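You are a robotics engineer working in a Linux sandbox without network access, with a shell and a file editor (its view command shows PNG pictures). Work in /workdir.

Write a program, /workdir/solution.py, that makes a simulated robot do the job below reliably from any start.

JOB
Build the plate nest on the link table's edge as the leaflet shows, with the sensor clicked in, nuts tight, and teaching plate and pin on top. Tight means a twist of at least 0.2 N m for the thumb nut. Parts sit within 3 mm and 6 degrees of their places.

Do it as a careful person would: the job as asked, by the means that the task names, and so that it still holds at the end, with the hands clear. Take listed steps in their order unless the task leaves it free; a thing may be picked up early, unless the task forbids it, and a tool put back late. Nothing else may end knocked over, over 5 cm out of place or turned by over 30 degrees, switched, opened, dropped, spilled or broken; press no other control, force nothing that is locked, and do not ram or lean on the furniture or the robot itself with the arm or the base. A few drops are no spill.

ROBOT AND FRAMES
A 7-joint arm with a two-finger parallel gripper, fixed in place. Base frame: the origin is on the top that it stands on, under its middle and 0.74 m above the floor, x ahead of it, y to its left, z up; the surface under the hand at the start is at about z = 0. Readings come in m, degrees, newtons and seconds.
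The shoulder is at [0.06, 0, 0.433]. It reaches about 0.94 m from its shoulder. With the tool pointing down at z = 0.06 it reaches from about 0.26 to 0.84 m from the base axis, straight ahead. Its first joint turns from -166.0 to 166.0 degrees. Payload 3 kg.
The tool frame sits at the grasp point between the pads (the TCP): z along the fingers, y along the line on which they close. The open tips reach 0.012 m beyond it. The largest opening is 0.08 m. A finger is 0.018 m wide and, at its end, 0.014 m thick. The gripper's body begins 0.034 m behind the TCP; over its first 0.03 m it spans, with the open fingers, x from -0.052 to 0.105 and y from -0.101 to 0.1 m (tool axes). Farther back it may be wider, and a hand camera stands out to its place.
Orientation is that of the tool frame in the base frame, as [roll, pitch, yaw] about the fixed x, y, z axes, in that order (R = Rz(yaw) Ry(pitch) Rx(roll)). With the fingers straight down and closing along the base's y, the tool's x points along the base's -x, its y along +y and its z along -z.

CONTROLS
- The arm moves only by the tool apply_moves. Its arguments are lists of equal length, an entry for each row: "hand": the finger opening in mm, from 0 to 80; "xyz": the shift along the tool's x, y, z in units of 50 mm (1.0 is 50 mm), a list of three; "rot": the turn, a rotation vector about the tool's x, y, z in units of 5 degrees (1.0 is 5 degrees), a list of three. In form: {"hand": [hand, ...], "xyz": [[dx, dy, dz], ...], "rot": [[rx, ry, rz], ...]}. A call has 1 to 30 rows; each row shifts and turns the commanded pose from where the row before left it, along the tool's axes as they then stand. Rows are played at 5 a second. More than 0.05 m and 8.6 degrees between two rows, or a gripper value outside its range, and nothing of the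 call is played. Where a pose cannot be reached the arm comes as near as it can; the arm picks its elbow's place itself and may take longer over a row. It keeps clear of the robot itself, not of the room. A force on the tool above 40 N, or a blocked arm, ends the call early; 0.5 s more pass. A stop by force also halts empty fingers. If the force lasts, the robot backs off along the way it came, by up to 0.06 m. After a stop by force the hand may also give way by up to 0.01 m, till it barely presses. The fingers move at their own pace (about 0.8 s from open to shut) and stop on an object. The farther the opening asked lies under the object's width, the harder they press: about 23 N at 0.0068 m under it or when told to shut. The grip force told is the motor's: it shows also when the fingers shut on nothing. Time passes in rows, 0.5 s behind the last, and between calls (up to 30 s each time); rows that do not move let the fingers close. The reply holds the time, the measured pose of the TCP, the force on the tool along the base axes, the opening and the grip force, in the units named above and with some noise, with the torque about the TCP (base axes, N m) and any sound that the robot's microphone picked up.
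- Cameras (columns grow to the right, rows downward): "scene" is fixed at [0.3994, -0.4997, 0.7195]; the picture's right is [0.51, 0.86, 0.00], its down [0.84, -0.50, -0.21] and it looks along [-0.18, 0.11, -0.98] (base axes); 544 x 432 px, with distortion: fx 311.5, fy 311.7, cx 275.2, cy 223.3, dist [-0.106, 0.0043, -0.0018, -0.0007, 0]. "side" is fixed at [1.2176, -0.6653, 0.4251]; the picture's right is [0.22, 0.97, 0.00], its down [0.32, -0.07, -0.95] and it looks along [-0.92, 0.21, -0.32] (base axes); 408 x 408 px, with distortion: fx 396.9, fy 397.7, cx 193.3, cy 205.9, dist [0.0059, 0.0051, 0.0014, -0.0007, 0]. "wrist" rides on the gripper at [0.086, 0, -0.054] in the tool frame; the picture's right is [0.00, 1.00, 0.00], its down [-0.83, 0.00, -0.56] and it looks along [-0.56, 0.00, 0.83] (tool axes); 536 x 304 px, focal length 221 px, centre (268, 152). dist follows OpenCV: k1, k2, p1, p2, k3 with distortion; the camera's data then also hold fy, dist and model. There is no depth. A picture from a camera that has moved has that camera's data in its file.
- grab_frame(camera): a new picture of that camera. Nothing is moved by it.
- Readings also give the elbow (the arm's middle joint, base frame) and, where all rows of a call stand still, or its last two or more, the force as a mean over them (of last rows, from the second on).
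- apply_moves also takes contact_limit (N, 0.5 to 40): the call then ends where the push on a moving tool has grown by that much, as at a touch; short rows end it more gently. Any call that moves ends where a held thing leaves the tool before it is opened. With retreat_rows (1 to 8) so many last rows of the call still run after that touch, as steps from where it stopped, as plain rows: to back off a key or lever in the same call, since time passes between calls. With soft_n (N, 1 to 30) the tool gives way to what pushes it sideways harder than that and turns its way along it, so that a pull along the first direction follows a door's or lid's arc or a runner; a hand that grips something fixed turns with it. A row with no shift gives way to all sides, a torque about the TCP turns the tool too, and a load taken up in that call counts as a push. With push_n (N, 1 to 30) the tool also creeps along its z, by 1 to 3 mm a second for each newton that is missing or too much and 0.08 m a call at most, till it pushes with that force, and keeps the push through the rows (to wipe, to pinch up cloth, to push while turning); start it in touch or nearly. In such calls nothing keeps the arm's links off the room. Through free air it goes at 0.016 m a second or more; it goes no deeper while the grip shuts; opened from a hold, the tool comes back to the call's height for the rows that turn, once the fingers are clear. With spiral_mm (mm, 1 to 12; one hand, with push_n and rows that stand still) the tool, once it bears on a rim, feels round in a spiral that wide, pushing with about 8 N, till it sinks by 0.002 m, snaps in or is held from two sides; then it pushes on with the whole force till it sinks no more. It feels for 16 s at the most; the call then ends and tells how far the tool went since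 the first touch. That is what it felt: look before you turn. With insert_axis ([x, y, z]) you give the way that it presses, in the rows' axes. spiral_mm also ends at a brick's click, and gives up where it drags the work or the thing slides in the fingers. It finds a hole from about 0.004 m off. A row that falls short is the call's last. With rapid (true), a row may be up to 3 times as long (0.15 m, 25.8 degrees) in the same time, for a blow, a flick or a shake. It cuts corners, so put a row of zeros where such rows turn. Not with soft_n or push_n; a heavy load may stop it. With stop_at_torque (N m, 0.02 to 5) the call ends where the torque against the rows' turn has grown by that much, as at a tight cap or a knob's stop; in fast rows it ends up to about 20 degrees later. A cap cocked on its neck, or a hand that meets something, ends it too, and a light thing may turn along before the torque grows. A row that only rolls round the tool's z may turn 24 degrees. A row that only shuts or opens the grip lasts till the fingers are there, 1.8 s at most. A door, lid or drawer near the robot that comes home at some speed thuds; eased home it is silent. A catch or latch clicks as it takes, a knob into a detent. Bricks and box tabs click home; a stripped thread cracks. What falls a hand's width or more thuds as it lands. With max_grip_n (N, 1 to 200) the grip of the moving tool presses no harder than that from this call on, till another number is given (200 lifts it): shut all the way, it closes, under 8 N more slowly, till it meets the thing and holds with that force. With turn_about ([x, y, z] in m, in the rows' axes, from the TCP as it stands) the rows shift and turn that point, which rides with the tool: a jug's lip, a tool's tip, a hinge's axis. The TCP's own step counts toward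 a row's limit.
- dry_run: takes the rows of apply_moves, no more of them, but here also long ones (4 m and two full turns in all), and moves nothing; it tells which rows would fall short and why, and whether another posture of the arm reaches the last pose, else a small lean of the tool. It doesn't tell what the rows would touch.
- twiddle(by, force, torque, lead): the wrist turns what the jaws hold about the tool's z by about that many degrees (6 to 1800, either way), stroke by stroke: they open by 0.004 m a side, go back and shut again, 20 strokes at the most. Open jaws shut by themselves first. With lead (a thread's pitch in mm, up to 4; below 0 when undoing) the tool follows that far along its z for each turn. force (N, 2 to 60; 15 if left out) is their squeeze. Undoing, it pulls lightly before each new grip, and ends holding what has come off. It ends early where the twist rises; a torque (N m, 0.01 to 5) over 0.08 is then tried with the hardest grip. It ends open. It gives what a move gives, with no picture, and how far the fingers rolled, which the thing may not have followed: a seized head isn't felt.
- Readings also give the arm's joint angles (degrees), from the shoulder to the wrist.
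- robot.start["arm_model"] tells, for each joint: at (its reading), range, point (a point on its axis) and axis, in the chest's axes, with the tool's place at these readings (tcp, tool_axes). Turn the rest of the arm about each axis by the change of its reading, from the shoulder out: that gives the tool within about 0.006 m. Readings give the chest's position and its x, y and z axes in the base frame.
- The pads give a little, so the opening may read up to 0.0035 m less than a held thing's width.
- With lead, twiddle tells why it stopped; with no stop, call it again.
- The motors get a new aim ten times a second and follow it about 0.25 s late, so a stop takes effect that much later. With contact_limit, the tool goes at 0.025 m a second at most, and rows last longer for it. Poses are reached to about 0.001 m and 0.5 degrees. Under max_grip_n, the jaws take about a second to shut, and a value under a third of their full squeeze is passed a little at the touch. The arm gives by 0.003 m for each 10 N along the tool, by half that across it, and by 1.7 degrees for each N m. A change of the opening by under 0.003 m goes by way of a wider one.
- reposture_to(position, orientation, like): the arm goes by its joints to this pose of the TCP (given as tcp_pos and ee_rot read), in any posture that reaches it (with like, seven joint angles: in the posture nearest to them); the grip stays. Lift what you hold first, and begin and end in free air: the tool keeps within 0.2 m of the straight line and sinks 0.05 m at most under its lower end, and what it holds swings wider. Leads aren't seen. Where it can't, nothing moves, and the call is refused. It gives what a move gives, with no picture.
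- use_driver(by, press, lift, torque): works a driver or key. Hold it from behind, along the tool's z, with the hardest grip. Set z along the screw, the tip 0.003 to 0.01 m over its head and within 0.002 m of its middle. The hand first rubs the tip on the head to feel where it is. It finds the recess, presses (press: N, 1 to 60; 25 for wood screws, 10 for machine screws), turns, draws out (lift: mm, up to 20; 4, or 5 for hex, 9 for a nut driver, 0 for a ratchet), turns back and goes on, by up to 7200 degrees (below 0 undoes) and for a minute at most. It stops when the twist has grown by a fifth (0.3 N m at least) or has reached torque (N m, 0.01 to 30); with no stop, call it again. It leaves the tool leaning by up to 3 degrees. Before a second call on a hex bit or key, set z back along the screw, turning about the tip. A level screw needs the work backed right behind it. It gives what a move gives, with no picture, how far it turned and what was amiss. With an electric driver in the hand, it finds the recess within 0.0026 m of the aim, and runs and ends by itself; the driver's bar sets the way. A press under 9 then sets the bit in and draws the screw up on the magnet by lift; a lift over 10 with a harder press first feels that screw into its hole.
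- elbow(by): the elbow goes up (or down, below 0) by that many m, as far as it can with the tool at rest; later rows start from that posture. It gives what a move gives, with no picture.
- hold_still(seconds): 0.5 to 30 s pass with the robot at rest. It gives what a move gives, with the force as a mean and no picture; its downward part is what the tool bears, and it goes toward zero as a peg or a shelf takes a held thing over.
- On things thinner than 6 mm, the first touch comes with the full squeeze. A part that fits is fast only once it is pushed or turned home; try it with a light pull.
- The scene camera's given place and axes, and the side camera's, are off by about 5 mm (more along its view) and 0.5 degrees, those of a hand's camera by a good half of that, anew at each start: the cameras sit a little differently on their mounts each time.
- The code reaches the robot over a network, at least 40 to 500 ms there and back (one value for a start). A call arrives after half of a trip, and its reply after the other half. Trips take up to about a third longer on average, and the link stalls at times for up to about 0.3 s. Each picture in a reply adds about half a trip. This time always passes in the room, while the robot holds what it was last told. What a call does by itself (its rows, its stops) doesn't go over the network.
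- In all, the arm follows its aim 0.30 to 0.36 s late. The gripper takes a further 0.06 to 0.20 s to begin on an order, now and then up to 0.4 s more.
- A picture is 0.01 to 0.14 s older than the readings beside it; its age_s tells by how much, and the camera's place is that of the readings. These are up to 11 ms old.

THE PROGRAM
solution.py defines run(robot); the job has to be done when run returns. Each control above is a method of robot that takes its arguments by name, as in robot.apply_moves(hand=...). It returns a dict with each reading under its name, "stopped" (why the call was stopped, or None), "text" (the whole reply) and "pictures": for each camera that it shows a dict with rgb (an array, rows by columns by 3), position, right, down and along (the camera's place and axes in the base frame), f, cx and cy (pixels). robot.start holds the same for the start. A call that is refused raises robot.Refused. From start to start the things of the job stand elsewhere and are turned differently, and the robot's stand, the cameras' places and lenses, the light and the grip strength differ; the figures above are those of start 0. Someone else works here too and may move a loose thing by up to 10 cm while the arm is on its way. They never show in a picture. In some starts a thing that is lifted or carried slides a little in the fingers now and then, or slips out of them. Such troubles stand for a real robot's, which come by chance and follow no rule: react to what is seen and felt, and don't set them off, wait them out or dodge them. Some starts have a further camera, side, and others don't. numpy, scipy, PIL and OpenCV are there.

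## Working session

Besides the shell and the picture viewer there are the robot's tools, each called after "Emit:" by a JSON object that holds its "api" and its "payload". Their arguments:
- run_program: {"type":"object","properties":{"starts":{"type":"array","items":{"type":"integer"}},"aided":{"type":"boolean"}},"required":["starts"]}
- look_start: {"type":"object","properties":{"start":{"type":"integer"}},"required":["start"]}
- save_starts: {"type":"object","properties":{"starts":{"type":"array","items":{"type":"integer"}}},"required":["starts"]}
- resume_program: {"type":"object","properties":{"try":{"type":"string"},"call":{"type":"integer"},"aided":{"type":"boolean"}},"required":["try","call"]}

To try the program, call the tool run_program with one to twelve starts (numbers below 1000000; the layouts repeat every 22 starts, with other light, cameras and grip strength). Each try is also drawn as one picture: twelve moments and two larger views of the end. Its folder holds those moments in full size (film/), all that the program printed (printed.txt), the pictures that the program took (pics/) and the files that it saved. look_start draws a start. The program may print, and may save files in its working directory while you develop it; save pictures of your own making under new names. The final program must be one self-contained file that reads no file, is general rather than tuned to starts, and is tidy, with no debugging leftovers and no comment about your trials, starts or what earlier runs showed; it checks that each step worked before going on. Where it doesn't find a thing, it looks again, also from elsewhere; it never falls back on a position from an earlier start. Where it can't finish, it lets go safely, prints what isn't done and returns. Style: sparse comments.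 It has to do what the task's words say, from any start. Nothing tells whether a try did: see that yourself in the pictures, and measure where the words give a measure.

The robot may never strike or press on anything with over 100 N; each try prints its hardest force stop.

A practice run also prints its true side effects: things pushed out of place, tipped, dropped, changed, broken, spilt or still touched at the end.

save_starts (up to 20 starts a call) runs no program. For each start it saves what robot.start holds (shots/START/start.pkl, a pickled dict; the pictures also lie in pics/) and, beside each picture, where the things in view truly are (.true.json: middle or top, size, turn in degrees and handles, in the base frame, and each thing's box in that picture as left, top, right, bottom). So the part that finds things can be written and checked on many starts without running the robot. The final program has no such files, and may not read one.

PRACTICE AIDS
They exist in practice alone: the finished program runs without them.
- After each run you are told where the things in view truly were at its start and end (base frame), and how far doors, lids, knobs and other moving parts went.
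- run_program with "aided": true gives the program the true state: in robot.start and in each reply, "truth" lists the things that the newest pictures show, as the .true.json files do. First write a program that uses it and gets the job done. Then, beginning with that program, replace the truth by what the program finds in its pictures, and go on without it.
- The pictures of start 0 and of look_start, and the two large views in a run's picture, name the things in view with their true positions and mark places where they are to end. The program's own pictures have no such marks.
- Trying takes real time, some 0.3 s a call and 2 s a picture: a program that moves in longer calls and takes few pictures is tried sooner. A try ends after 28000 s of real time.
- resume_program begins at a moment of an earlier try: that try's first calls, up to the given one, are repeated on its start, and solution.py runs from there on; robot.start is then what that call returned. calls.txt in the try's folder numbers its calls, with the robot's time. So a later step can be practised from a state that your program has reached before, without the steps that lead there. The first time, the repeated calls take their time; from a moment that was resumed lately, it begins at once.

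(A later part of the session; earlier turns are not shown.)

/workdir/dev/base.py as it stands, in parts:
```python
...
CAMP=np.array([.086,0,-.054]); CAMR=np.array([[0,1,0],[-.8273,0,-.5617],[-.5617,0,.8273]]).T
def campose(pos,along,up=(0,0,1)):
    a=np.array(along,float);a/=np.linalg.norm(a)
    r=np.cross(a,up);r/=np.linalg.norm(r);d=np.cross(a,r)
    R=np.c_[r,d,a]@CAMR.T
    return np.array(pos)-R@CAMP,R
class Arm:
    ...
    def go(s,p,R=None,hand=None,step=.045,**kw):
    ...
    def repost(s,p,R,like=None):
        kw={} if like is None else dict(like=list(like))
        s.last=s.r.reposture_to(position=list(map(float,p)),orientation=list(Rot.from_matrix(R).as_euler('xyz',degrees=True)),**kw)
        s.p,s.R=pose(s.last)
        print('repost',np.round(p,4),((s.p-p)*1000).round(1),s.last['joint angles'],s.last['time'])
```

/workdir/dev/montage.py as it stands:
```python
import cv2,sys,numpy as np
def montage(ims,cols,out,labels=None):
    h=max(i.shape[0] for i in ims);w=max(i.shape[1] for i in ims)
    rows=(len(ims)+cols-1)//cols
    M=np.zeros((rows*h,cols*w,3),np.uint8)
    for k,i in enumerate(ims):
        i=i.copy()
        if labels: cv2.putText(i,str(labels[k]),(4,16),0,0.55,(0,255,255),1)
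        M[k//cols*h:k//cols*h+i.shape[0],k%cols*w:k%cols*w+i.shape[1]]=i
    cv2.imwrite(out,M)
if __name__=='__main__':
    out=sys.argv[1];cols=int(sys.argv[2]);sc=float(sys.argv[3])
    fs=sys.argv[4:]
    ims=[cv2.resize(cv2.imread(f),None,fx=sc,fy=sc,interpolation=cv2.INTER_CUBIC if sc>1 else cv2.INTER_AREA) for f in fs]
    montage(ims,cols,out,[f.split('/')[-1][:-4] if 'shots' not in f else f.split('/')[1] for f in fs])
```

Emit:
{"api": "run_program", "payload": {"starts": [2], "aided": true}}

```text
start 2: the program ran to its end; ended at 18 s after 9 calls; force stops 0; side effects: none; picture: runs/004_start2/film.png
truly, at the start (base frame, m): height spacer middle [0.838, -0.138, 0.009], turned -143.0 degrees; nest deck middle [0.768, -0.329, 0.005], turned 157.0 degrees; corner guide middle [0.729, 0.067, 0.022], turned 158.0 degrees; corner guide middle [0.477, -0.181, 0.022], turned 99.0 degrees; corner guide middle [0.653, 0.059, 0.022], turned 11.0 degrees; corner guide middle [0.422, 0.312, 0.022], turned -15.0 degrees; teaching plate middle [0.382, 0.036, 0.015], turned 149.0 degrees; teaching pin middle [0.759, -0.096, 0.025], turned 168.0 degrees; plate sensor middle [0.263, 0.291, 0.018], turned 162.0 degrees; thumb nut middle [0.73, -0.048, 0.009], turned 21.0 degrees; thumb nut middle [0.661, -0.063, 0.009], turned 109.0 degrees; leaflet middle [0.432, -0.374, 0.133], turned 142.0 degrees
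truly, at the end (base frame, m): height spacer middle [0.838, -0.138, 0.009], turned -143.0 degrees; nest deck middle [0.768, -0.329, 0.005], turned 157.0 degrees; corner guide middle [0.729, 0.067, 0.022], turned 158.0 degrees; corner guide middle [0.477, -0.181, 0.022], turned 99.0 degrees; corner guide middle [0.653, 0.059, 0.022], turned 11.0 degrees; corner guide middle [0.422, 0.312, 0.022], turned -15.0 degrees; teaching plate middle [0.382, 0.036, 0.015], turned 149.0 degrees; teaching pin middle [0.759, -0.096, 0.025], turned 168.0 degrees; plate sensor middle [0.263, 0.291, 0.018], turned 162.0 degrees; thumb nut middle [0.73, -0.048, 0.009], turned 21.0 degrees; thumb nut middle [0.661, -0.063, 0.009], turned 109.0 degrees; leaflet middle [0.432, -0.374, 0.133], turned 142.0 degrees; parts holder middle [0.445, 0.163, 0.01], turned 135.0 degrees
7 -0.3512  0.1362] err [-158.8  125.7   10.3] [-0.19  0.11 -0.32] stopped in row 2: the arm was blocked (hand on something outside); the commanded pose is now the measured one [] t 13.6
time: 13.6
tcp_pos: [0.4179, -0.2255, 0.1465]
ee_rot: [4.1, -85.7, 47.7]
ft_force: [0.4, -0.4, 0.4]
wrist_torque: [0.02, 0.0, -0.02]
finger_gap: 0.0802
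finger_force: 0.0
joint angles: [13.5, 53.4, -18.6, 115.3, -48.9, 91.3, -19.6]
elbow: [0.359, 0.045, 0.5577]
joints allow a turn about the tool's z of: [180.0, -200.0]
the wrist leant on something, up to 44 N
chest position: [-0.0001, 0.0, 0.4331]
chest axes: [[1.0, 0.0, 0.0], [0.0, 1.0, 0.0], [0.0, 0.0, 1.0]]
hardest press of base, trunk or arm so far: 38 N
stops so far: 1
stopped in row 2: the arm was blocked (hand on something outside); the commanded pose is now the measured one
go [ 0.6014 -0.3196  0.0669] err [-177.3   93.1   85.3] [-0.28  0.3  -0.53] stopped in row 2: the arm was blocked (hand on something outside); the commanded pose is now the measured one [] t 15.8
time: 15.8
tcp_pos: [0.4241, -0.2265, 0.1522]
ee_rot: [6.5, -85.5, 45.2]
ft_force: [0.8, -0.6, -0.2]
wrist_torque: [-0.03, 0.01, 0.0]
finger_gap: 0.0802
finger_force: 0.1
joint angles: [13.6, 53.2, -18.8, 114.6, -49.0, 92.1, -20.6]
elbow: [0.3564, 0.0453, 0.5591]
joints allow a turn about the tool's z of: [180.0, -200.0]
the wrist leant on something, up to 154 N
chest position: [-0.0001, 0.0, 0.4331]
chest axes: [[1.0, 0.0, 0.0], [0.0, 1.0, 0.0], [0.0, 0.0, 1.0]]
hardest press of base, trunk or arm so far: 46 N
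stops so far: 2
stopped in row 2: the arm was blocked (hand on something outside); the commanded pose is now the measured one
go [ 0.4438 -0.1965  0.0669] err [-21.8 -17.7  78.9] [-0.59  0.51 -0.4 ] stopped in row 3: the arm was blocked (hand on something outside); the commanded pose is now the measured one [] t 18.0
time: 18.0
tcp_pos: [0.422, -0.2142, 0.1458]
ee_rot: [4.3, -85.3, 47.1]
ft_force: [-0.4, -0.4, 0.8]
wrist_torque: [0.01, -0.01, 0.01]
finger_gap: 0.0802
finger_force: 0.0
joint angles: [14.2, 54.0, -18.0, 114.2, -47.7, 92.8, -19.8]
elbow: [0.3581, 0.0508, 0.5517]
joints allow a turn about the tool's z of: [180.0, -200.0]
the wrist leant on something, up to 130 N
chest position: [-0.0001, 0.0, 0.4331]
chest axes: [[1.0, 0.0, 0.0], [0.0, 1.0, 0.0], [0.0, 0.0, 1.0]]
hardest press of base, trunk or arm so far: 46 N
stops so far: 3
stopped in row 3: the arm was blocked (hand on something outside); the commanded pose is now the measured one
```

```bash
cd /workdir; head -c 3500 runs/004_start2/printed.txt; ls runs/004_start2 runs/004_start2/*; sed -i 's/up=(0,0,1)/up=(0,0,-1)/' dev/base.py
cat dev/base.py > solution.py; cat >> solution.py <<'E'
def run(robot):
    a=Arm(robot)
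    c=np.array([0.432,-0.374,0.133]);y=np.radians(142)
    ex=np.array([np.cos(y),np.sin(y),0]);n=np.array([np.sin(y),-np.cos(y),0])
    t=np.radians(30);N=n*np.cos(t)+np.array([0,0,np.sin(t)]);U=-n*np.sin(t)+np.array([0,0,np.cos(t)])
    c=c+n*0.02
    p,R=campose(c+N*.3,-N)
    a.go(a.p+[0,0,.08])
    a.repost(p,R)
    r=robot.grab_frame(camera='wrist')
    for u,v in [(-.1,.08),(.1,.08),(.1,0),(-.1,0),(-.1,-.06),(.1,-.06)]:
        p,R=campose(c+N*.16+ex*u+U*v,-N)
        r=a.go(p,R)
        if r['stopped']:break
        robot.grab_frame(camera='wrist')
E
python3 - <<'E'
import json,glob
def L(s):
    T={}
    for f in glob.glob(f'/workdir/shots/{s}/pics/*.true.json'):
        for t in json.load(open(f))['things']: T[(t['name'],tuple(t['centre']))]=t
    return T
for s in (0,22,14,36): 
    print(s); 
    for k,t in sorted(L(s).items()): print('  ',k,t['yaw'],t['tilt'],t['foot_top_z'])
E
```

```text
dict_keys(['stopped', 'text', 'time', 'tcp_pos', 'ee_rot', 'ft_force', 'wrist_torque', 'finger_gap', 'finger_force', 'joint angles', 'elbow', 'chest position', 'chest axes', 'truth', 'pictures', 'arm_model'])
[{'name': 'height spacer', 'centre': [0.838, -0.138, 0.009], 'size': [0.086, 0.044, 0.018], 'yaw': -143.0, 'tilt': 0, 'foot_top_z': [0.0, 0.018]}, {'name': 'nest deck', 'centre': [0.768, -0.329, 0.005], 'size': [0.15, 0.107, 0.01], 'yaw': 157.0, 'tilt': 0, 'foot_top_z': [0.0, 0.01]}, {'name': 'corner guide', 'centre': [0.729, 0.067, 0.022], 'size': [0.022, 0.022, 0.043], 'yaw': 158.0, 'tilt': 0, 'foot_top_z': [0.0, 0.043]}, {'name': 'corner guide', 'centre': [0.477, -0.181, 0.022], 'size': [0.022, 0.022, 0.043], 'yaw': 99.0, 'tilt': 0, 'foot_top_z': [0.0, 0.043]}, {'name': 'corner guide', 'centre': [0.653, 0.059, 0.022], 'size': [0.022, 0.022, 0.043], 'yaw': 11.0, 'tilt':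 0, 'foot_top_z': [0.0, 0.043]}, {'name': 'corner guide', 'centre': [0.422, 0.312, 0.022], 'size': [0.022, 0.022, 0.043], 'yaw': -15.0, 'tilt': 0, 'foot_top_z': [0.0, 0.043]}, {'name': 'teaching plate', 'centre': [0.382, 0.036, 0.015], 'size': [0.128, 0.086, 0.03], 'yaw': 149.0, 'tilt': 0, 'foot_top_z': [0.0, 0.03]}, {'name': 'teaching pin', 'centre': [0.759, -0.096, 0.025], 'size': [0.016, 0.016, 0.05], 'yaw': 168.0, 'tilt': 0, 'foot_top_z': [0.0, 0.05]}, {'name': 'plate sensor', 'centre': [0.263, 0.291, 0.018], 'size': [0.016, 0.016, 0.036], 'yaw': 162.0, 'tilt': 0, 'foot_top_z': [0.0, 0.036]}, {'name': 'thumb nut', 'centre': [0.73, -0.048, 0.009], 'size': [0.027, 0.027, 0.017], 'yaw': 21.0, 'tilt': 0, 'foot_top_z': [0.0, 0.017]}, {'name': 'thumb nut', 'centre': [0.661, -0.063, 0.009], 'size': [0.027, 0.027, 0.017], 'yaw': 109.0, 'tilt': 0, 'foot_top_z': [0.0, 0.017]}, {'name': 'leaflet', 'centre': [0.432, -0.374, 0.133], 'size': [0.42, 0.193, 0.265], 'yaw': 142.0, 'tilt': 0, 'foot_top_z': [0.0, 0.265]}]
go [ 0.382  -0.2007  0.4097] err [ 1.2 -0.3 -1. ] [-0.  -0.1  0. ] None [] t 1.4
repost [ 0.5673 -0.2009  0.2012] [0.  0.1 0.1] [13.9, 60.5, -18.5, 87.1, -48.6, 105.3, -35.9] 5.1
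taken dict_keys(['stopped', 'text', 'taken', 'truth', 'pictures']) 1.7268059253692627
go [ 0.5521 -0.3827  0.2054] err [2.1 1.  0.5] [0.09 0.22 0.21] None [] t 8.0
time: 8.0
tcp_pos: [0.5542, -0.3817, 0.2059]
ee_rot: [-2.6, -85.6, 54.7]
ft_force: [-0.9, 0.5, 0.4]
wrist_torque: [0.03, -0.01, 0.0]
finger_gap: 0.0802
finger_force: 0.0
joint angles: [2.0, 63.9, -25.9, 84.3, -57.3, 92.0, -40.4]
elbow: [0.3764, -0.0225, 0.5043]
joints allow a turn about the tool's z of: [180.0, -170.0]
chest position: [-0.0001, 0.0, 0.4331]
chest axes: [[1.0, -0.0001, 0.0], [0.0001, 1.0, 0.0], [0.0, 0.0, 1.0]]
go [ 0.3945 -0.2596  0.2054] err [-1.6  2.3 -1.6] [ 0.4   0.12 -0.11] None [] t 10.1
time: 10.1
tcp_pos: [0.3929, -0.2573, 0.2038]
ee_rot: [1.9, -85.7, 50.5]
ft_force: [-0.4, 0.0, 0.2]
wrist_torque: [-0.03, -0.04, 0.03]
finger_gap: 0.0802
finger_force: 0.0
joint angles: [13.5, 43.2, -22.7, 125.1, -54.6, 89.6, -20.2]
elbow: [0.333, 0.0356, 0.6089]
joints allow a turn about the tool's z of: [190.0, -190.0]
chest position: [-0.0001, 0.0, 0.4331]
chest axes: [[1.0, 0.0, 0.0], [0.0, 1.0, 0.0], [0.0, 0.0, 1.0]]
go [ 0.4191 -0.228   0.1362] err [-0.4  0.9  0.2] [-0.4   0.12 -0.08] None [] t 11.5
time: 11.5
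tcp_pos: [0.4187, -0.2271, 0.1364]
ee_rot: [0.7, -85.7, 50.9]
ft_force: [-0.1, 0.4, 0.4]
wrist_torque: [0.0, 0.02, 0.04]
finger_gap: 0.0802
finger_force: 0.1
joint angles: [13.1, 55.2, -18.4, 113.9, -48.5, 91runs/004_start2/calls.txt
runs/004_start2/film.png
runs/004_start2/printed.txt
runs/004_start2/solution.py

runs/004_start2:
calls.txt
film
film.png
pics
printed.txt
solution.py

runs/004_start2/film:
00_0s.png
01_0s.png
02_5s.png
03_5s.png
04_5s.png
05_12s.png
06_12s.png
07_18s.png
08_18s.png
09_18s.png
10_18s.png
11_18s.png

runs/004_start2/pics:
000_scene.json
000_scene.png
000_side.json
000_side.png
000_wrist.json
000_wrist.png
004_wrist.json
004_wrist.png
0
   ('corner guide', (0.426, -0.524, 0.022)) -104.0 0 [0.0, 0.043]
   ('corner guide', (0.471, -0.556, 0.022)) -5.0 0 [0.0, 0.043]
   ('corner guide', (0.622, -0.535, 0.022)) -26.0 0 [0.0, 0.043]
   ('corner guide', (0.68, -0.52, 0.022)) -105.0 0 [0.0, 0.043]
   ('height spacer', (0.059, -0.31, 0.009)) -179.0 0 [0.0, 0.018]
   ('nest deck', (0.035, -0.192, 0.005)) -176.0 0 [0.0, 0.01]
   ('plate sensor', (0.727, -0.307, 0.018)) 177.0 0 [0.0, 0.036]
   ('teaching pin', (0.398, -0.444, 0.025)) -105.0 0 [0.0, 0.05]
   ('teaching plate', (0.542, -0.298, 0.015)) -16.0 0 [0.0, 0.03]
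   ('thumb nut', (0.203, -0.487, 0.009)) 57.0 0 [0.0, 0.017]
   ('thumb nut', (0.366, -0.393, 0.009)) -44.0 0 [0.0, 0.017]
22
   ('corner guide', (0.426, -0.524, 0.022)) -104.0 0 [0.0, 0.043]
   ('corner guide', (0.471, -0.556, 0.022)) -5.0 0 [0.0, 0.043]
   ('corner guide', (0.622, -0.535, 0.022)) -26.0 0 [0.0, 0.043]
   ('corner guide', (0.68, -0.52, 0.022)) -105.0 0 [0.0, 0.043]
   ('height spacer', (0.059, -0.31, 0.009)) -179.0 0 [0.0, 0.018]
   ('nest deck', (0.035, -0.192, 0.005)) -176.0 0 [0.0, 0.01]
   ('plate sensor', (0.727, -0.307, 0.018)) 177.0 0 [0.0, 0.036]
   ('teaching pin', (0.398, -0.444, 0.025)) -105.0 0 [0.0, 0.05]
   ('teaching plate', (0.542, -0.298, 0.015)) -16.0 0 [0.0, 0.03]
   ('thumb nut', (0.203, -0.487, 0.009)) 57.0 0 [0.0, 0.017]
   ('thumb nut', (0.366, -0.393, 0.009)) -44.0 0 [0.0, 0.017]
14
   ('corner guide', (0.267, 0.265, 0.022)) 102.0 0 [0.0, 0.043]
   ('corner guide', (0.394, 0.422, 0.022)) -28.0 0 [0.0, 0.043]
   ('corner guide', (0.415, 0.238, 0.011)) -70.0 90 [0.0, 0.022]
   ('corner guide', (0.465, 0.451, 0.022)) -163.0 0 [0.0, 0.043]
   ('height spacer', (0.741, 0.345, 0.009)) 175.0 0 [0.0, 0.018]
   ('leaflet', (0.554, -0.008, 0.133)) -178.0 0 [0.0, 0.265]
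   ('nest deck', (0.851, 0.18, 0.005)) -86.0 0 [0.0, 0.01]
   ('parts holder', (0.25, 0.38, 0.01)) 180.0 0 [0.0, 0.019]
   ('plate sensor', (0.122, 0.443, 0.018)) 141.0 0 [0.0, 0.036]
   ('teaching pin', (0.406, 0.172, 0.025)) -50.0 0 [0.0, 0.05]
   ('teaching plate', (0.295, 0.167, 0.015)) -178.0 0 [0.0, 0.03]
   ('thumb nut', (0.172, 0.476, 0.009)) 54.0 0 [0.0, 0.017]
   ('thumb nut', (0.493, 0.343, 0.009)) -164.0 0 [0.0, 0.017]
36
   ('corner guide', (0.267, 0.265, 0.022)) 102.0 0 [0.0, 0.043]
   ('corner guide', (0.394, 0.422, 0.022)) -28.0 0 [0.0, 0.043]
   ('corner guide', (0.415, 0.238, 0.011)) -70.0 90 [0.0, 0.022]
   ('corner guide', (0.465, 0.451, 0.022)) -163.0 0 [0.0, 0.043]
   ('height spacer', (0.741, 0.345, 0.009)) 175.0 0 [0.0, 0.018]
   ('nest deck', (0.851, 0.18, 0.005)) -86.0 0 [0.0, 0.01]
   ('parts holder', (0.25, 0.38, 0.01)) 180.0 0 [0.0, 0.019]
   ('plate sensor', (0.122, 0.443, 0.018)) 141.0 0 [0.0, 0.036]
   ('teaching pin', (0.406, 0.172, 0.025)) -50.0 0 [0.0, 0.05]
   ('teaching plate', (0.295, 0.167, 0.015)) -178.0 0 [0.0, 0.03]
   ('thumb nut', (0.172, 0.476, 0.009)) 54.0 0 [0.0, 0.017]
   ('thumb nut', (0.493, 0.343, 0.009)) -164.0 0 [0.0, 0.017]
```

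Emit:
{"api": "run_program", "payload": {"starts": [2]}}

```text
start 2: the program ran to its end; ended at 24 s after 15 calls; force stops 0; side effects: none; picture: runs/005_start2/film.png
truly, at the start (base frame, m): height spacer middle [0.838, -0.138, 0.009], turned -143.0 degrees; nest deck middle [0.768, -0.329, 0.005], turned 157.0 degrees; corner guide middle [0.729, 0.067, 0.022], turned 158.0 degrees; corner guide middle [0.477, -0.181, 0.022], turned 99.0 degrees; corner guide middle [0.653, 0.059, 0.022], turned 11.0 degrees; corner guide middle [0.422, 0.312, 0.022], turned -15.0 degrees; teaching plate middle [0.382, 0.036, 0.015], turned 149.0 degrees; teaching pin middle [0.759, -0.096, 0.025], turned 168.0 degrees; plate sensor middle [0.263, 0.291, 0.018], turned 162.0 degrees; thumb nut middle [0.73, -0.048, 0.009], turned 21.0 degrees; thumb nut middle [0.661, -0.063, 0.009], turned 109.0 degrees; leaflet middle [0.432, -0.374, 0.133], turned 142.0 degrees
truly, at the end (base frame, m): height spacer middle [0.838, -0.138, 0.009], turned -143.0 degrees; nest deck middle [0.768, -0.329, 0.005], turned 157.0 degrees; corner guide middle [0.729, 0.067, 0.022], turned 158.0 degrees; corner guide middle [0.477, -0.181, 0.022], turned 99.0 degrees; corner guide middle [0.653, 0.059, 0.022], turned 11.0 degrees; corner guide middle [0.422, 0.312, 0.022], turned -15.0 degrees; teaching plate middle [0.382, 0.036, 0.015], turned 149.0 degrees; teaching pin middle [0.759, -0.096, 0.025], turned 168.0 degrees; plate sensor middle [0.263, 0.291, 0.018], turned 162.0 degrees; thumb nut middle [0.73, -0.048, 0.009], turned 21.0 degrees; thumb nut middle [0.661, -0.063, 0.009], turned 109.0 degrees; leaflet middle [0.432, -0.374, 0.133], turned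 142.0 degrees; parts holder middle [0.445, 0.163, 0.01], turned 135.0 degrees
go [ 0.382  -0.2007  0.4097] err [ 1.3 -0.2 -0.6] [0. 0. 0.] None [] t 1.3
repost [ 0.5421 -0.233   0.2719] [-0.  -0.1 -0.2] [-123.9, -75.8, 94.5, 120.4, 54.9, 69.3, 72.1] 5.3
go [ 0.5217 -0.4217  0.2711] err [ 1.4  1.7 -0.1] [0.24 0.13 0.09] None [] t 8.9
go [ 0.3641 -0.2985  0.2711] err [-0.8  2.  -2.1] [ 0.06 -0.17 -0.09] None [] t 11.8
go [ 0.3887 -0.267   0.2019] err [-1.6 -0.2  0.6] [-0.06  0.03  0.09] None [] t 14.9
go [ 0.5463 -0.3902  0.2019] err [-1. -6.  3.] [ 0.1  -0.07  0.  ] None [] t 17.7
go [ 0.5648 -0.3665  0.1499] err [ 1.2 -0.4 -2. ] [-0.16 -0.07  0.09] None [] t 19.9
go [ 0.4072 -0.2434  0.1499] err [-0.1  3.   1. ] [-0.23  0.23 -0.27] None [] t 22.7
```

```bash
cd /workdir; ls runs/005_start2/pics; python3 dev/montage.py view/a.png 2 1.8 runs/005_start2/pics/{005,007,011,009,013,015}_wrist.png
```

```text
000_scene.json
000_scene.png
000_side.json
000_side.png
000_wrist.json
000_wrist.png
004_wrist.json
004_wrist.png
006_wrist.json
006_wrist.png
009_wrist.json
009_wrist.png
011_wrist.json
011_wrist.png
014_wrist.json
014_wrist.png
016_wrist.json
016_wrist.png
018_wrist.json
018_wrist.png[ WARN:0@0.020] global loadsave.cpp:275 findDecoder imread_('runs/005_start2/pics/005_wrist.png'): can't open/read file: check file path/integrity
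Traceback (most recent call last):
  File "/workdir/dev/montage.py", line 14, in <module>
    ims=[cv2.resize(cv2.imread(f),None,fx=sc,fy=sc,interpolation=cv2.INTER_CUBIC if sc>1 else cv2.INTER_AREA) for f in fs]
         ~~~~~~~~~~^^^^^^^^^^^^^^^^^^^^^^^^^^^^^^^^^^^^^^^^^^^^^^^^^^^^^^^^^^^^^^^^^^^^^^^^^^^^^^^^^^^^^^^^^^
cv2.error: OpenCV(4.12.0) /io/opencv/modules/imgproc/src/resize.cpp:4208: error: (-215:Assertion failed) !ssize.empty() in function 'resize'
```

View /workdir/view/a.png

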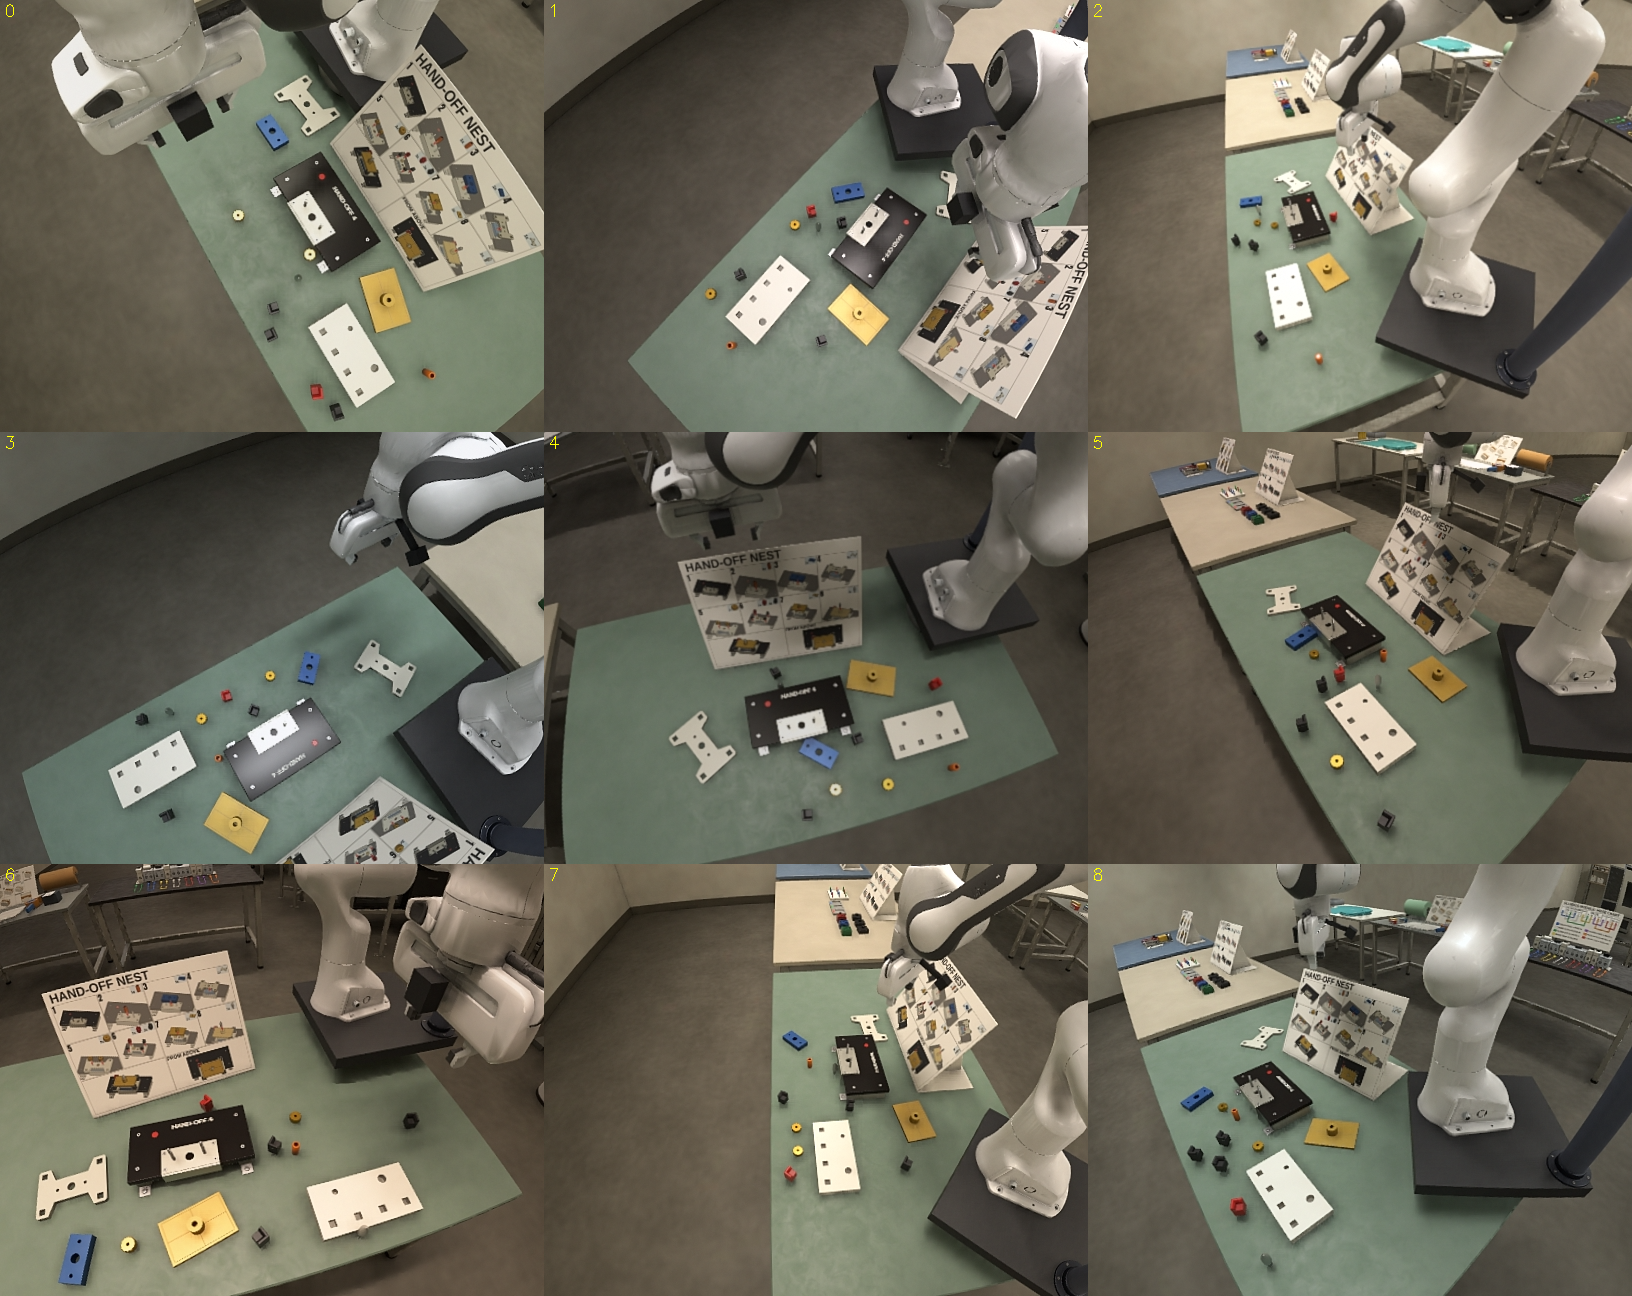

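View /workdir/runs/005_start2/film.png

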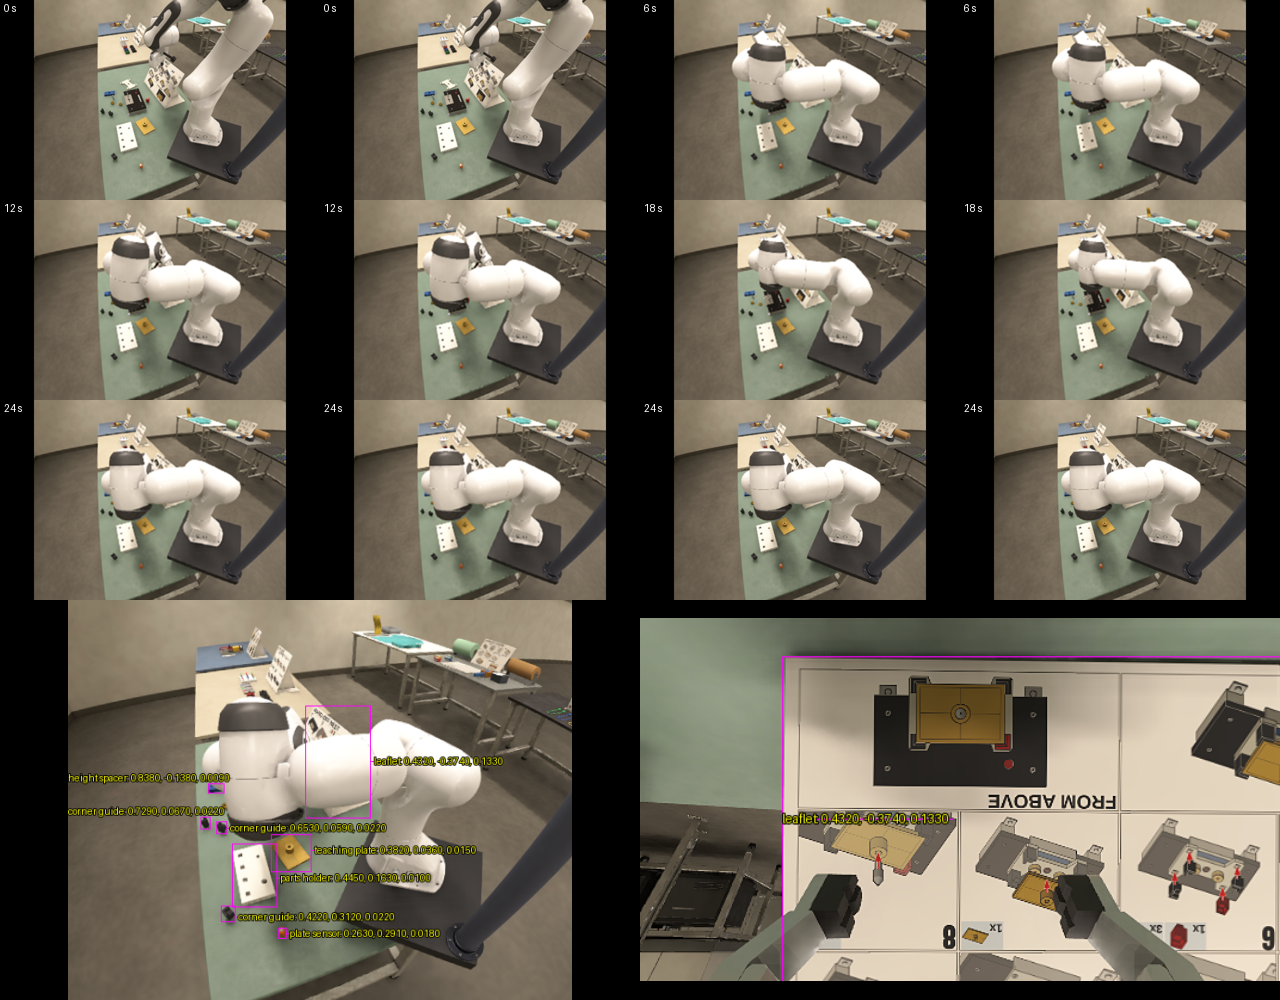

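```bash
cd /workdir; python3 - <<'E'
import cv2,sys
sys.path.insert(0,'dev')
from montage import montage
ims=[cv2.resize(cv2.imread(f'runs/005_start2/pics/{n}_wrist.png')[::-1,::-1][60:,60:480],None,fx=2.2,fy=2.2,interpolation=cv2.INTER_CUBIC) for n in('006','009','014','011','016','018')]
montage(ims,2,'view/a.png')
E
```

```text
(no output)
```

View /workdir/view/a.png

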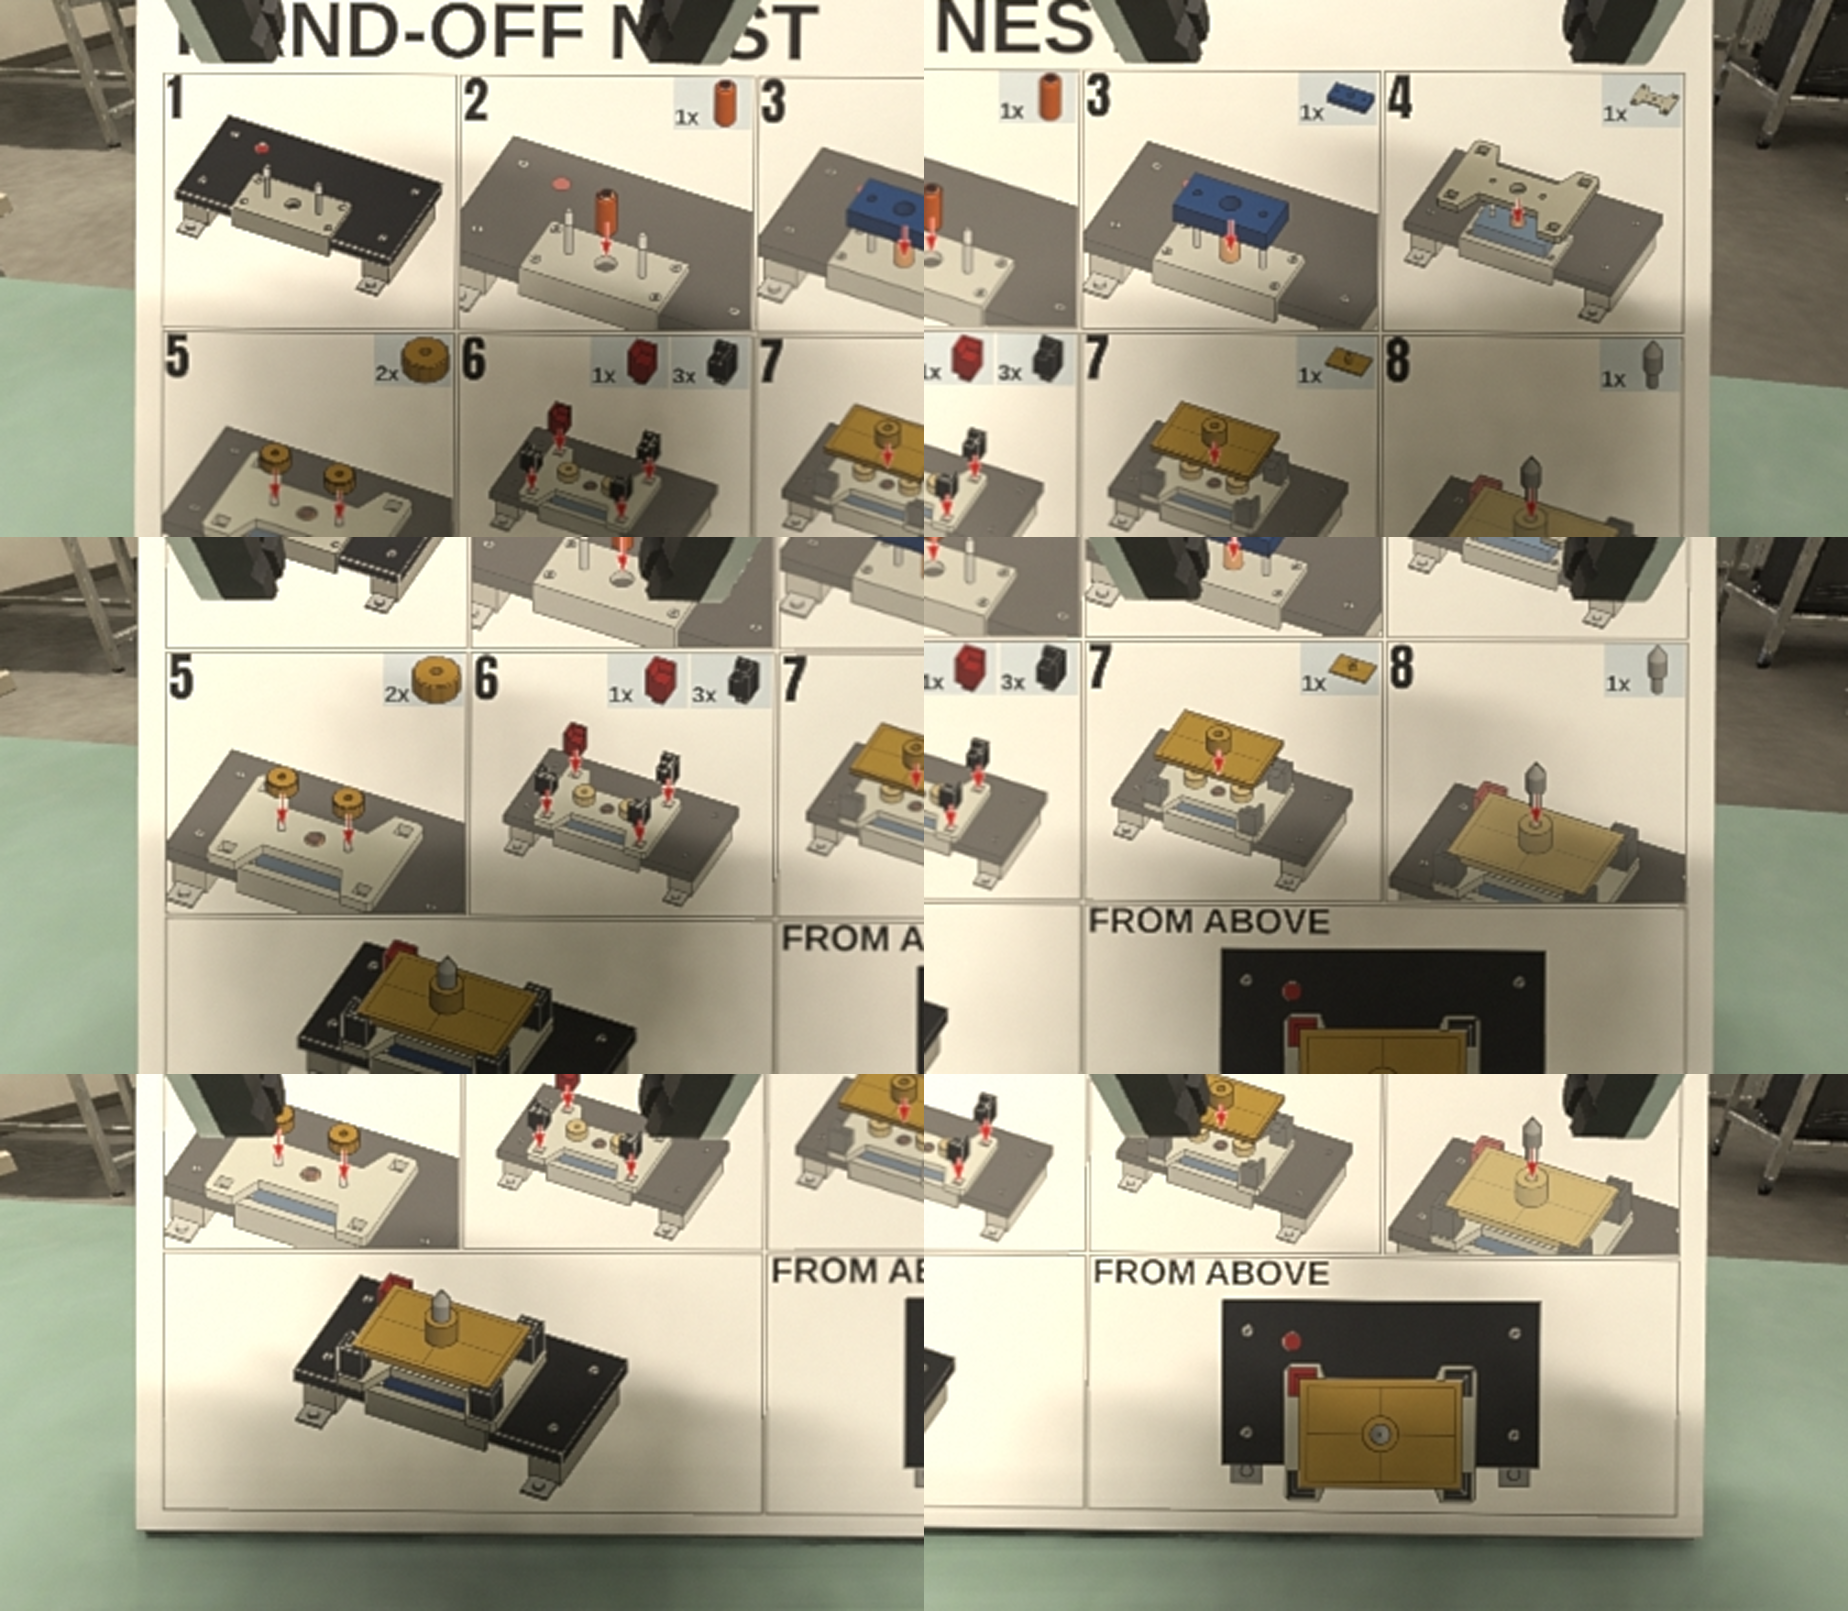

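```bash
cd /workdir; cat >> dev/base.py <<'E'
class Kin:
    def __init__(s,start):
        m=start['arm_model'];s.at=np.radians(m['at']);s.lim=np.radians(m['range'])
        o=np.array(start['chest position']);A=np.array(start['chest axes']).T
        s.pt=np.array(m['point'])@A.T+o;s.ax=np.array(m['axis'])@A.T;s.ax/=np.linalg.norm(s.ax,axis=1)[:,None]
        s.p0=A@m['tcp']+o;s.R0=A@np.array(m['tool_axes']).T
    def fk(s,q):
        R=np.eye(3);t=np.zeros(3);P=[];W=[]
        Rs=Rot.from_rotvec(s.ax*(q-s.at)[:,None]).as_matrix()
        for i in range(7):
            P.append(R@s.pt[i]+t);W.append(R@s.ax[i])
            t=t+R@(s.pt[i]-Rs[i]@s.pt[i]);R=R@Rs[i]
        return R@s.p0+t,R@s.R0,np.array(P),np.array(W)
    def ik(s,p,R):
        az=np.arctan2(p[1],p[0]-.06);best=None
        for j7 in(-45,-160,70):
            q=np.array([az,.4,0,1.9,0,.8,np.radians(j7)])
            for it in range(60):
                pp,RR,P,W=s.fk(q)
                e=np.r_[p-pp,.3*Rot.from_matrix(R@RR.T).as_rotvec()]
                if np.linalg.norm(e)<2e-4:return np.degrees(q)
                J=np.r_[np.cross(W,pp-P).T,.3*W.T];J[:,2]*=.3
                d=J.T@np.linalg.solve(J@J.T+1e-4*np.eye(6),e);d[2]*=.3
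                q=np.clip(q+d*min(1,.4/np.abs(d).max()),s.lim[:,0]+.05,s.lim[:,1]-.05)
def snap(robot,a,tag,log,cam='wrist'):
    r=robot.grab_frame(camera=cam);p=r['pictures'][cam]
    log.append(dict(tag=tag,pic=p,tcp=a.p,R=a.R,truth=r.get('truth')))
def look(a,k,target,dist,az,tilt):
    az=np.radians(az);t=np.radians(tilt)
    h=np.array([np.cos(az),np.sin(az),0]);al=h*np.sin(t)-np.array([0,0,np.cos(t)])
    p,R=campose(np.array(target)-al*dist,al,up=-(h*np.cos(t)+np.array([0,0,np.sin(t)])))
    q=k.ik(p,R)
    if q is None:print('unreach',target,az,tilt);return False
    hi=np.array([0,0,max(0,.2-p[2])])
    a.go(a.p+[0,0,max(0,.2-a.p[2])])
    q=k.ik(p+hi,R)
    a.repost(p+hi,R,q)
    return not a.go(p,R,step=.03)['stopped']
E
cat dev/base.py > solution.py; cat >> solution.py <<'E'
def run(robot):
    a=Arm(robot);k=Kin(robot.start);log=[]
    T=robot.start['truth']
    def get(n,i=0): return np.array([t for t in T if t['name']==n][i]['centre'])
    link=np.array([.285,-.35,.06])
    V=[('link',link,.3,0,10),('link',link,.3,90,34),('link',link,.2,0,0),('link',link,.17,90,34),('link',link,.19,60,55),('link',link,.19,0,50),('link',link,.19,160,45),
     ('spacer',get('height spacer'),.14,0,0),('spacer',get('height spacer'),.15,0,45),
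     ('deck',get('nest deck'),.19,0,0),('deck',get('nest deck'),.18,60,45),
     ('nut',get('thumb nut'),.135,0,0),('nut',get('thumb nut'),.14,0,45),('nut',get('thumb nut'),.15,30,62),
     ('pin',get('teaching pin'),.15,0,0),('pin',get('teaching pin'),.15,20,45),('pin',get('teaching pin'),.16,20,62),
     ('guide',get('corner guide',2),.15,-20,0),('guide',get('corner guide',2),.15,-20,45),('guide',get('corner guide',2),.16,-30,62),
     ('red',get('corner guide',1),.15,-40,15),('red',get('corner guide',1),.145,-26,40),('red',get('corner guide',1),.155,-26,62),('red',get('corner guide',1),.145,-71,45),('red',get('corner guide',1),.145,19,45),
     ('sensor',get('plate sensor'),.15,-25,10),('sensor',get('plate sensor'),.145,-25,45),('sensor',get('plate sensor'),.155,-25,62),
     ('plate',get('teaching plate'),.17,0,0),('plate',get('teaching plate'),.17,0,45),('plate',get('teaching plate'),.18,40,55),
     ('holder',[.6,-.42,.02],.2,0,0),('holder',[.6,-.42,.02],.2,0,45)]
    for tag,t,d,az,ti in V:
        try:
            if look(a,k,t,d,az,ti):snap(robot,a,tag,log)
        except robot.Refused as e:print(tag,e)
    pickle.dump(log,open('log.pkl','wb'))
E
```

```text
(no output)
```

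Emit:
{"api": "run_program", "payload": {"starts": [0], "aided": true}}

```text
start 0: the program ran to its end; ended at 209 s after 120 calls; force stops 0; side effects: none; picture: runs/006_start0/film.png
truly, at the start (base frame, m): height spacer middle [0.059, -0.31, 0.009], turned -179.0 degrees; nest deck middle [0.035, -0.192, 0.005], turned -176.0 degrees; corner guide middle [0.68, -0.52, 0.022], turned -105.0 degrees; corner guide middle [0.622, -0.535, 0.022], turned -26.0 degrees; corner guide middle [0.426, -0.524, 0.022], turned -104.0 degrees; corner guide middle [0.471, -0.556, 0.022], turned -5.0 degrees; teaching plate middle [0.542, -0.298, 0.015], turned -16.0 degrees; teaching pin middle [0.398, -0.444, 0.025], turned -105.0 degrees; plate sensor middle [0.727, -0.307, 0.018], turned 177.0 degrees; thumb nut middle [0.203, -0.487, 0.009], turned 57.0 degrees; thumb nut middle [0.366, -0.393, 0.009], turned -44.0 degrees
truly, at the end (base frame, m): height spacer middle [0.059, -0.31, 0.009], turned -179.0 degrees; nest deck middle [0.035, -0.192, 0.005], turned -176.0 degrees; corner guide middle [0.68, -0.52, 0.022], turned -105.0 degrees; corner guide middle [0.622, -0.535, 0.022], turned -26.0 degrees; corner guide middle [0.426, -0.524, 0.022], turned -104.0 degrees; corner guide middle [0.471, -0.556, 0.022], turned -5.0 degrees; teaching plate middle [0.542, -0.298, 0.015], turned -16.0 degrees; teaching pin middle [0.398, -0.444, 0.025], turned -105.0 degrees; plate sensor middle [0.727, -0.307, 0.018], turned 177.0 degrees; thumb nut middle [0.203, -0.487, 0.009], turned 57.0 degrees; thumb nut middle [0.366, -0.393, 0.009], turned -44.0 degrees; parts holder middle [0.6, -0.43, 0.01], turned 0.0 degrees; leaflet middle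 [0.369, -0.109, 0.133], turned -1.0 degrees
] None [] t 148.9
go [ 0.6216 -0.5343  0.2   ] err [-1.7  2.2  0.3] [-0.   0.1  0. ] None [] t 151.0
repost [ 0.59   -0.5194  0.2   ] [-0.5 -0.3 -0.1] [-46.6, 43.5, 3.9, 98.7, 28.4, 12.7, -44.9] 153.1
go [ 0.59   -0.5194  0.0872] err [-0.1 -0.2 -1.8] [-0.01  0.12  0.35] None [] t 154.8
go [ 0.5899 -0.5196  0.2   ] err [0.9 0.5 1. ] [0. 0. 0.] None [] t 157.1
repost [ 0.6194 -0.5275  0.2   ] [ 0.2 -0.3 -0.5] [-39.7, 51.3, -3.8, 77.7, -3.3, 41.7, 31.5] 160.1
go [ 0.6194 -0.5275  0.0876] err [-0.7 -1.1  0.5] [-0.1   0.13  0.  ] None [] t 161.9
go [ 0.6187 -0.5286  0.2   ] err [0.3 2.3 0.3] [ 0.  -0.1 -0. ] None [] t 164.0
repost [ 0.6145 -0.5376  0.2   ] [-0.2 -0.2  0.2] [-47.2, 54.6, 2.0, 70.0, 10.5, 51.3, -71.2] 167.6
go [ 0.6145 -0.5376  0.0876] err [ 0.5 -0.3  0.6] [-0.26  0.13 -0.29] None [] t 169.3
unreach [ 0.727 -0.307  0.018] -0.4363323129985824 10
go [ 0.615  -0.5379  0.2   ] err [ 0.3  0.9 -1.6] [ 0.32 -0.2   0.1 ] None [] t 171.6
repost [ 0.7198 -0.3037  0.2   ] [-0.2 -0.1 -0.1] [-22.1, 43.1, -3.0, 93.4, 3.5, 32.5, -1.6] 174.5
go [ 0.7198 -0.3037  0.0836] err [0.6 1.2 0.4] [-0.18  0.03 -0.39] None [] t 176.3
go [ 0.7204 -0.3025  0.2   ] err [ 0.  -1.1 -0.4] [0. 0. 0.] None [] t 178.4
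repost [ 0.6947 -0.292   0.2   ] [ 0.3 -0.  -0.1] [-21.1, 38.0, -2.6, 111.6, 9.3, 2.7, -6.9] 180.3
go [ 0.6947 -0.292   0.0832] err [ 0.7 -0.4 -1.6] [ 0.1   0.03 -0.  ] None [] t 182.1
go [ 0.6954 -0.2924  0.2   ] err [-2.1  2.   0.3] [ 0.   0.1 -0. ] None [] t 184.3
repost [ 0.5828 -0.298   0.2   ] [ 0.2 -0.1  0.2] [-22.6, 45.0, -3.3, 84.6, -11.8, 81.9, -20.8] 187.3
go [ 0.5828 -0.298   0.092 ] err [-0.5  0.5 -0.7] [-0.04  0.03 -0.08] None [] t 189.1
go [ 0.5823 -0.2975  0.2   ] err [1.4 0.5 0.7] [ 0.  -0.2 -0. ] None [] t 191.2
repost [ 0.5164 -0.298   0.2   ] [-0.   0.2 -0.1] [-34.2, 20.1, 1.6, 133.9, 17.9, 17.7, -49.4] 193.9
go [ 0.5164 -0.298   0.0983] err [-1.2 -0.4 -0.4] [-0.1   0.03  0.  ] None [] t 195.7
go [ 0.5152 -0.2984  0.2   ] err [ 1.4  1.4 -1. ] [0. 0. 0.] None [] t 197.8
repost [ 0.5053 -0.3288  0.2   ] [ 0.3  0.5 -0.3] [-44.3, 22.6, 5.3, 126.9, 36.9, 31.9, -111.5] 200.5
go [ 0.5053 -0.3288  0.0983] err [-2.4 -1.1  0.1] [ 0.07 -0.07  0.19] None [] t 202.3
unreach [0.6, -0.42, 0.02] 0.0 0
go [ 0.5029 -0.3299  0.2   ] err [2.8 1.1 1.5] [0.14 0.   0.09] None [] t 204.5
repost [ 0.5532 -0.42    0.2   ] [ 0.5  0.  -0.4] [-42.0, 32.7, 1.2, 111.2, 13.5, 28.5, -52.5] 207.1
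go [ 0.5532 -0.42    0.1245] err [-1.   1.   1.2] [ 0.1  -0.07  0.  ] None [] t 208.8
```

```bash
cd /workdir; ls runs/*start0/
```

```text
calls.txt
film
film.png
log.pkl
pics
printed.txt
solution.py
```

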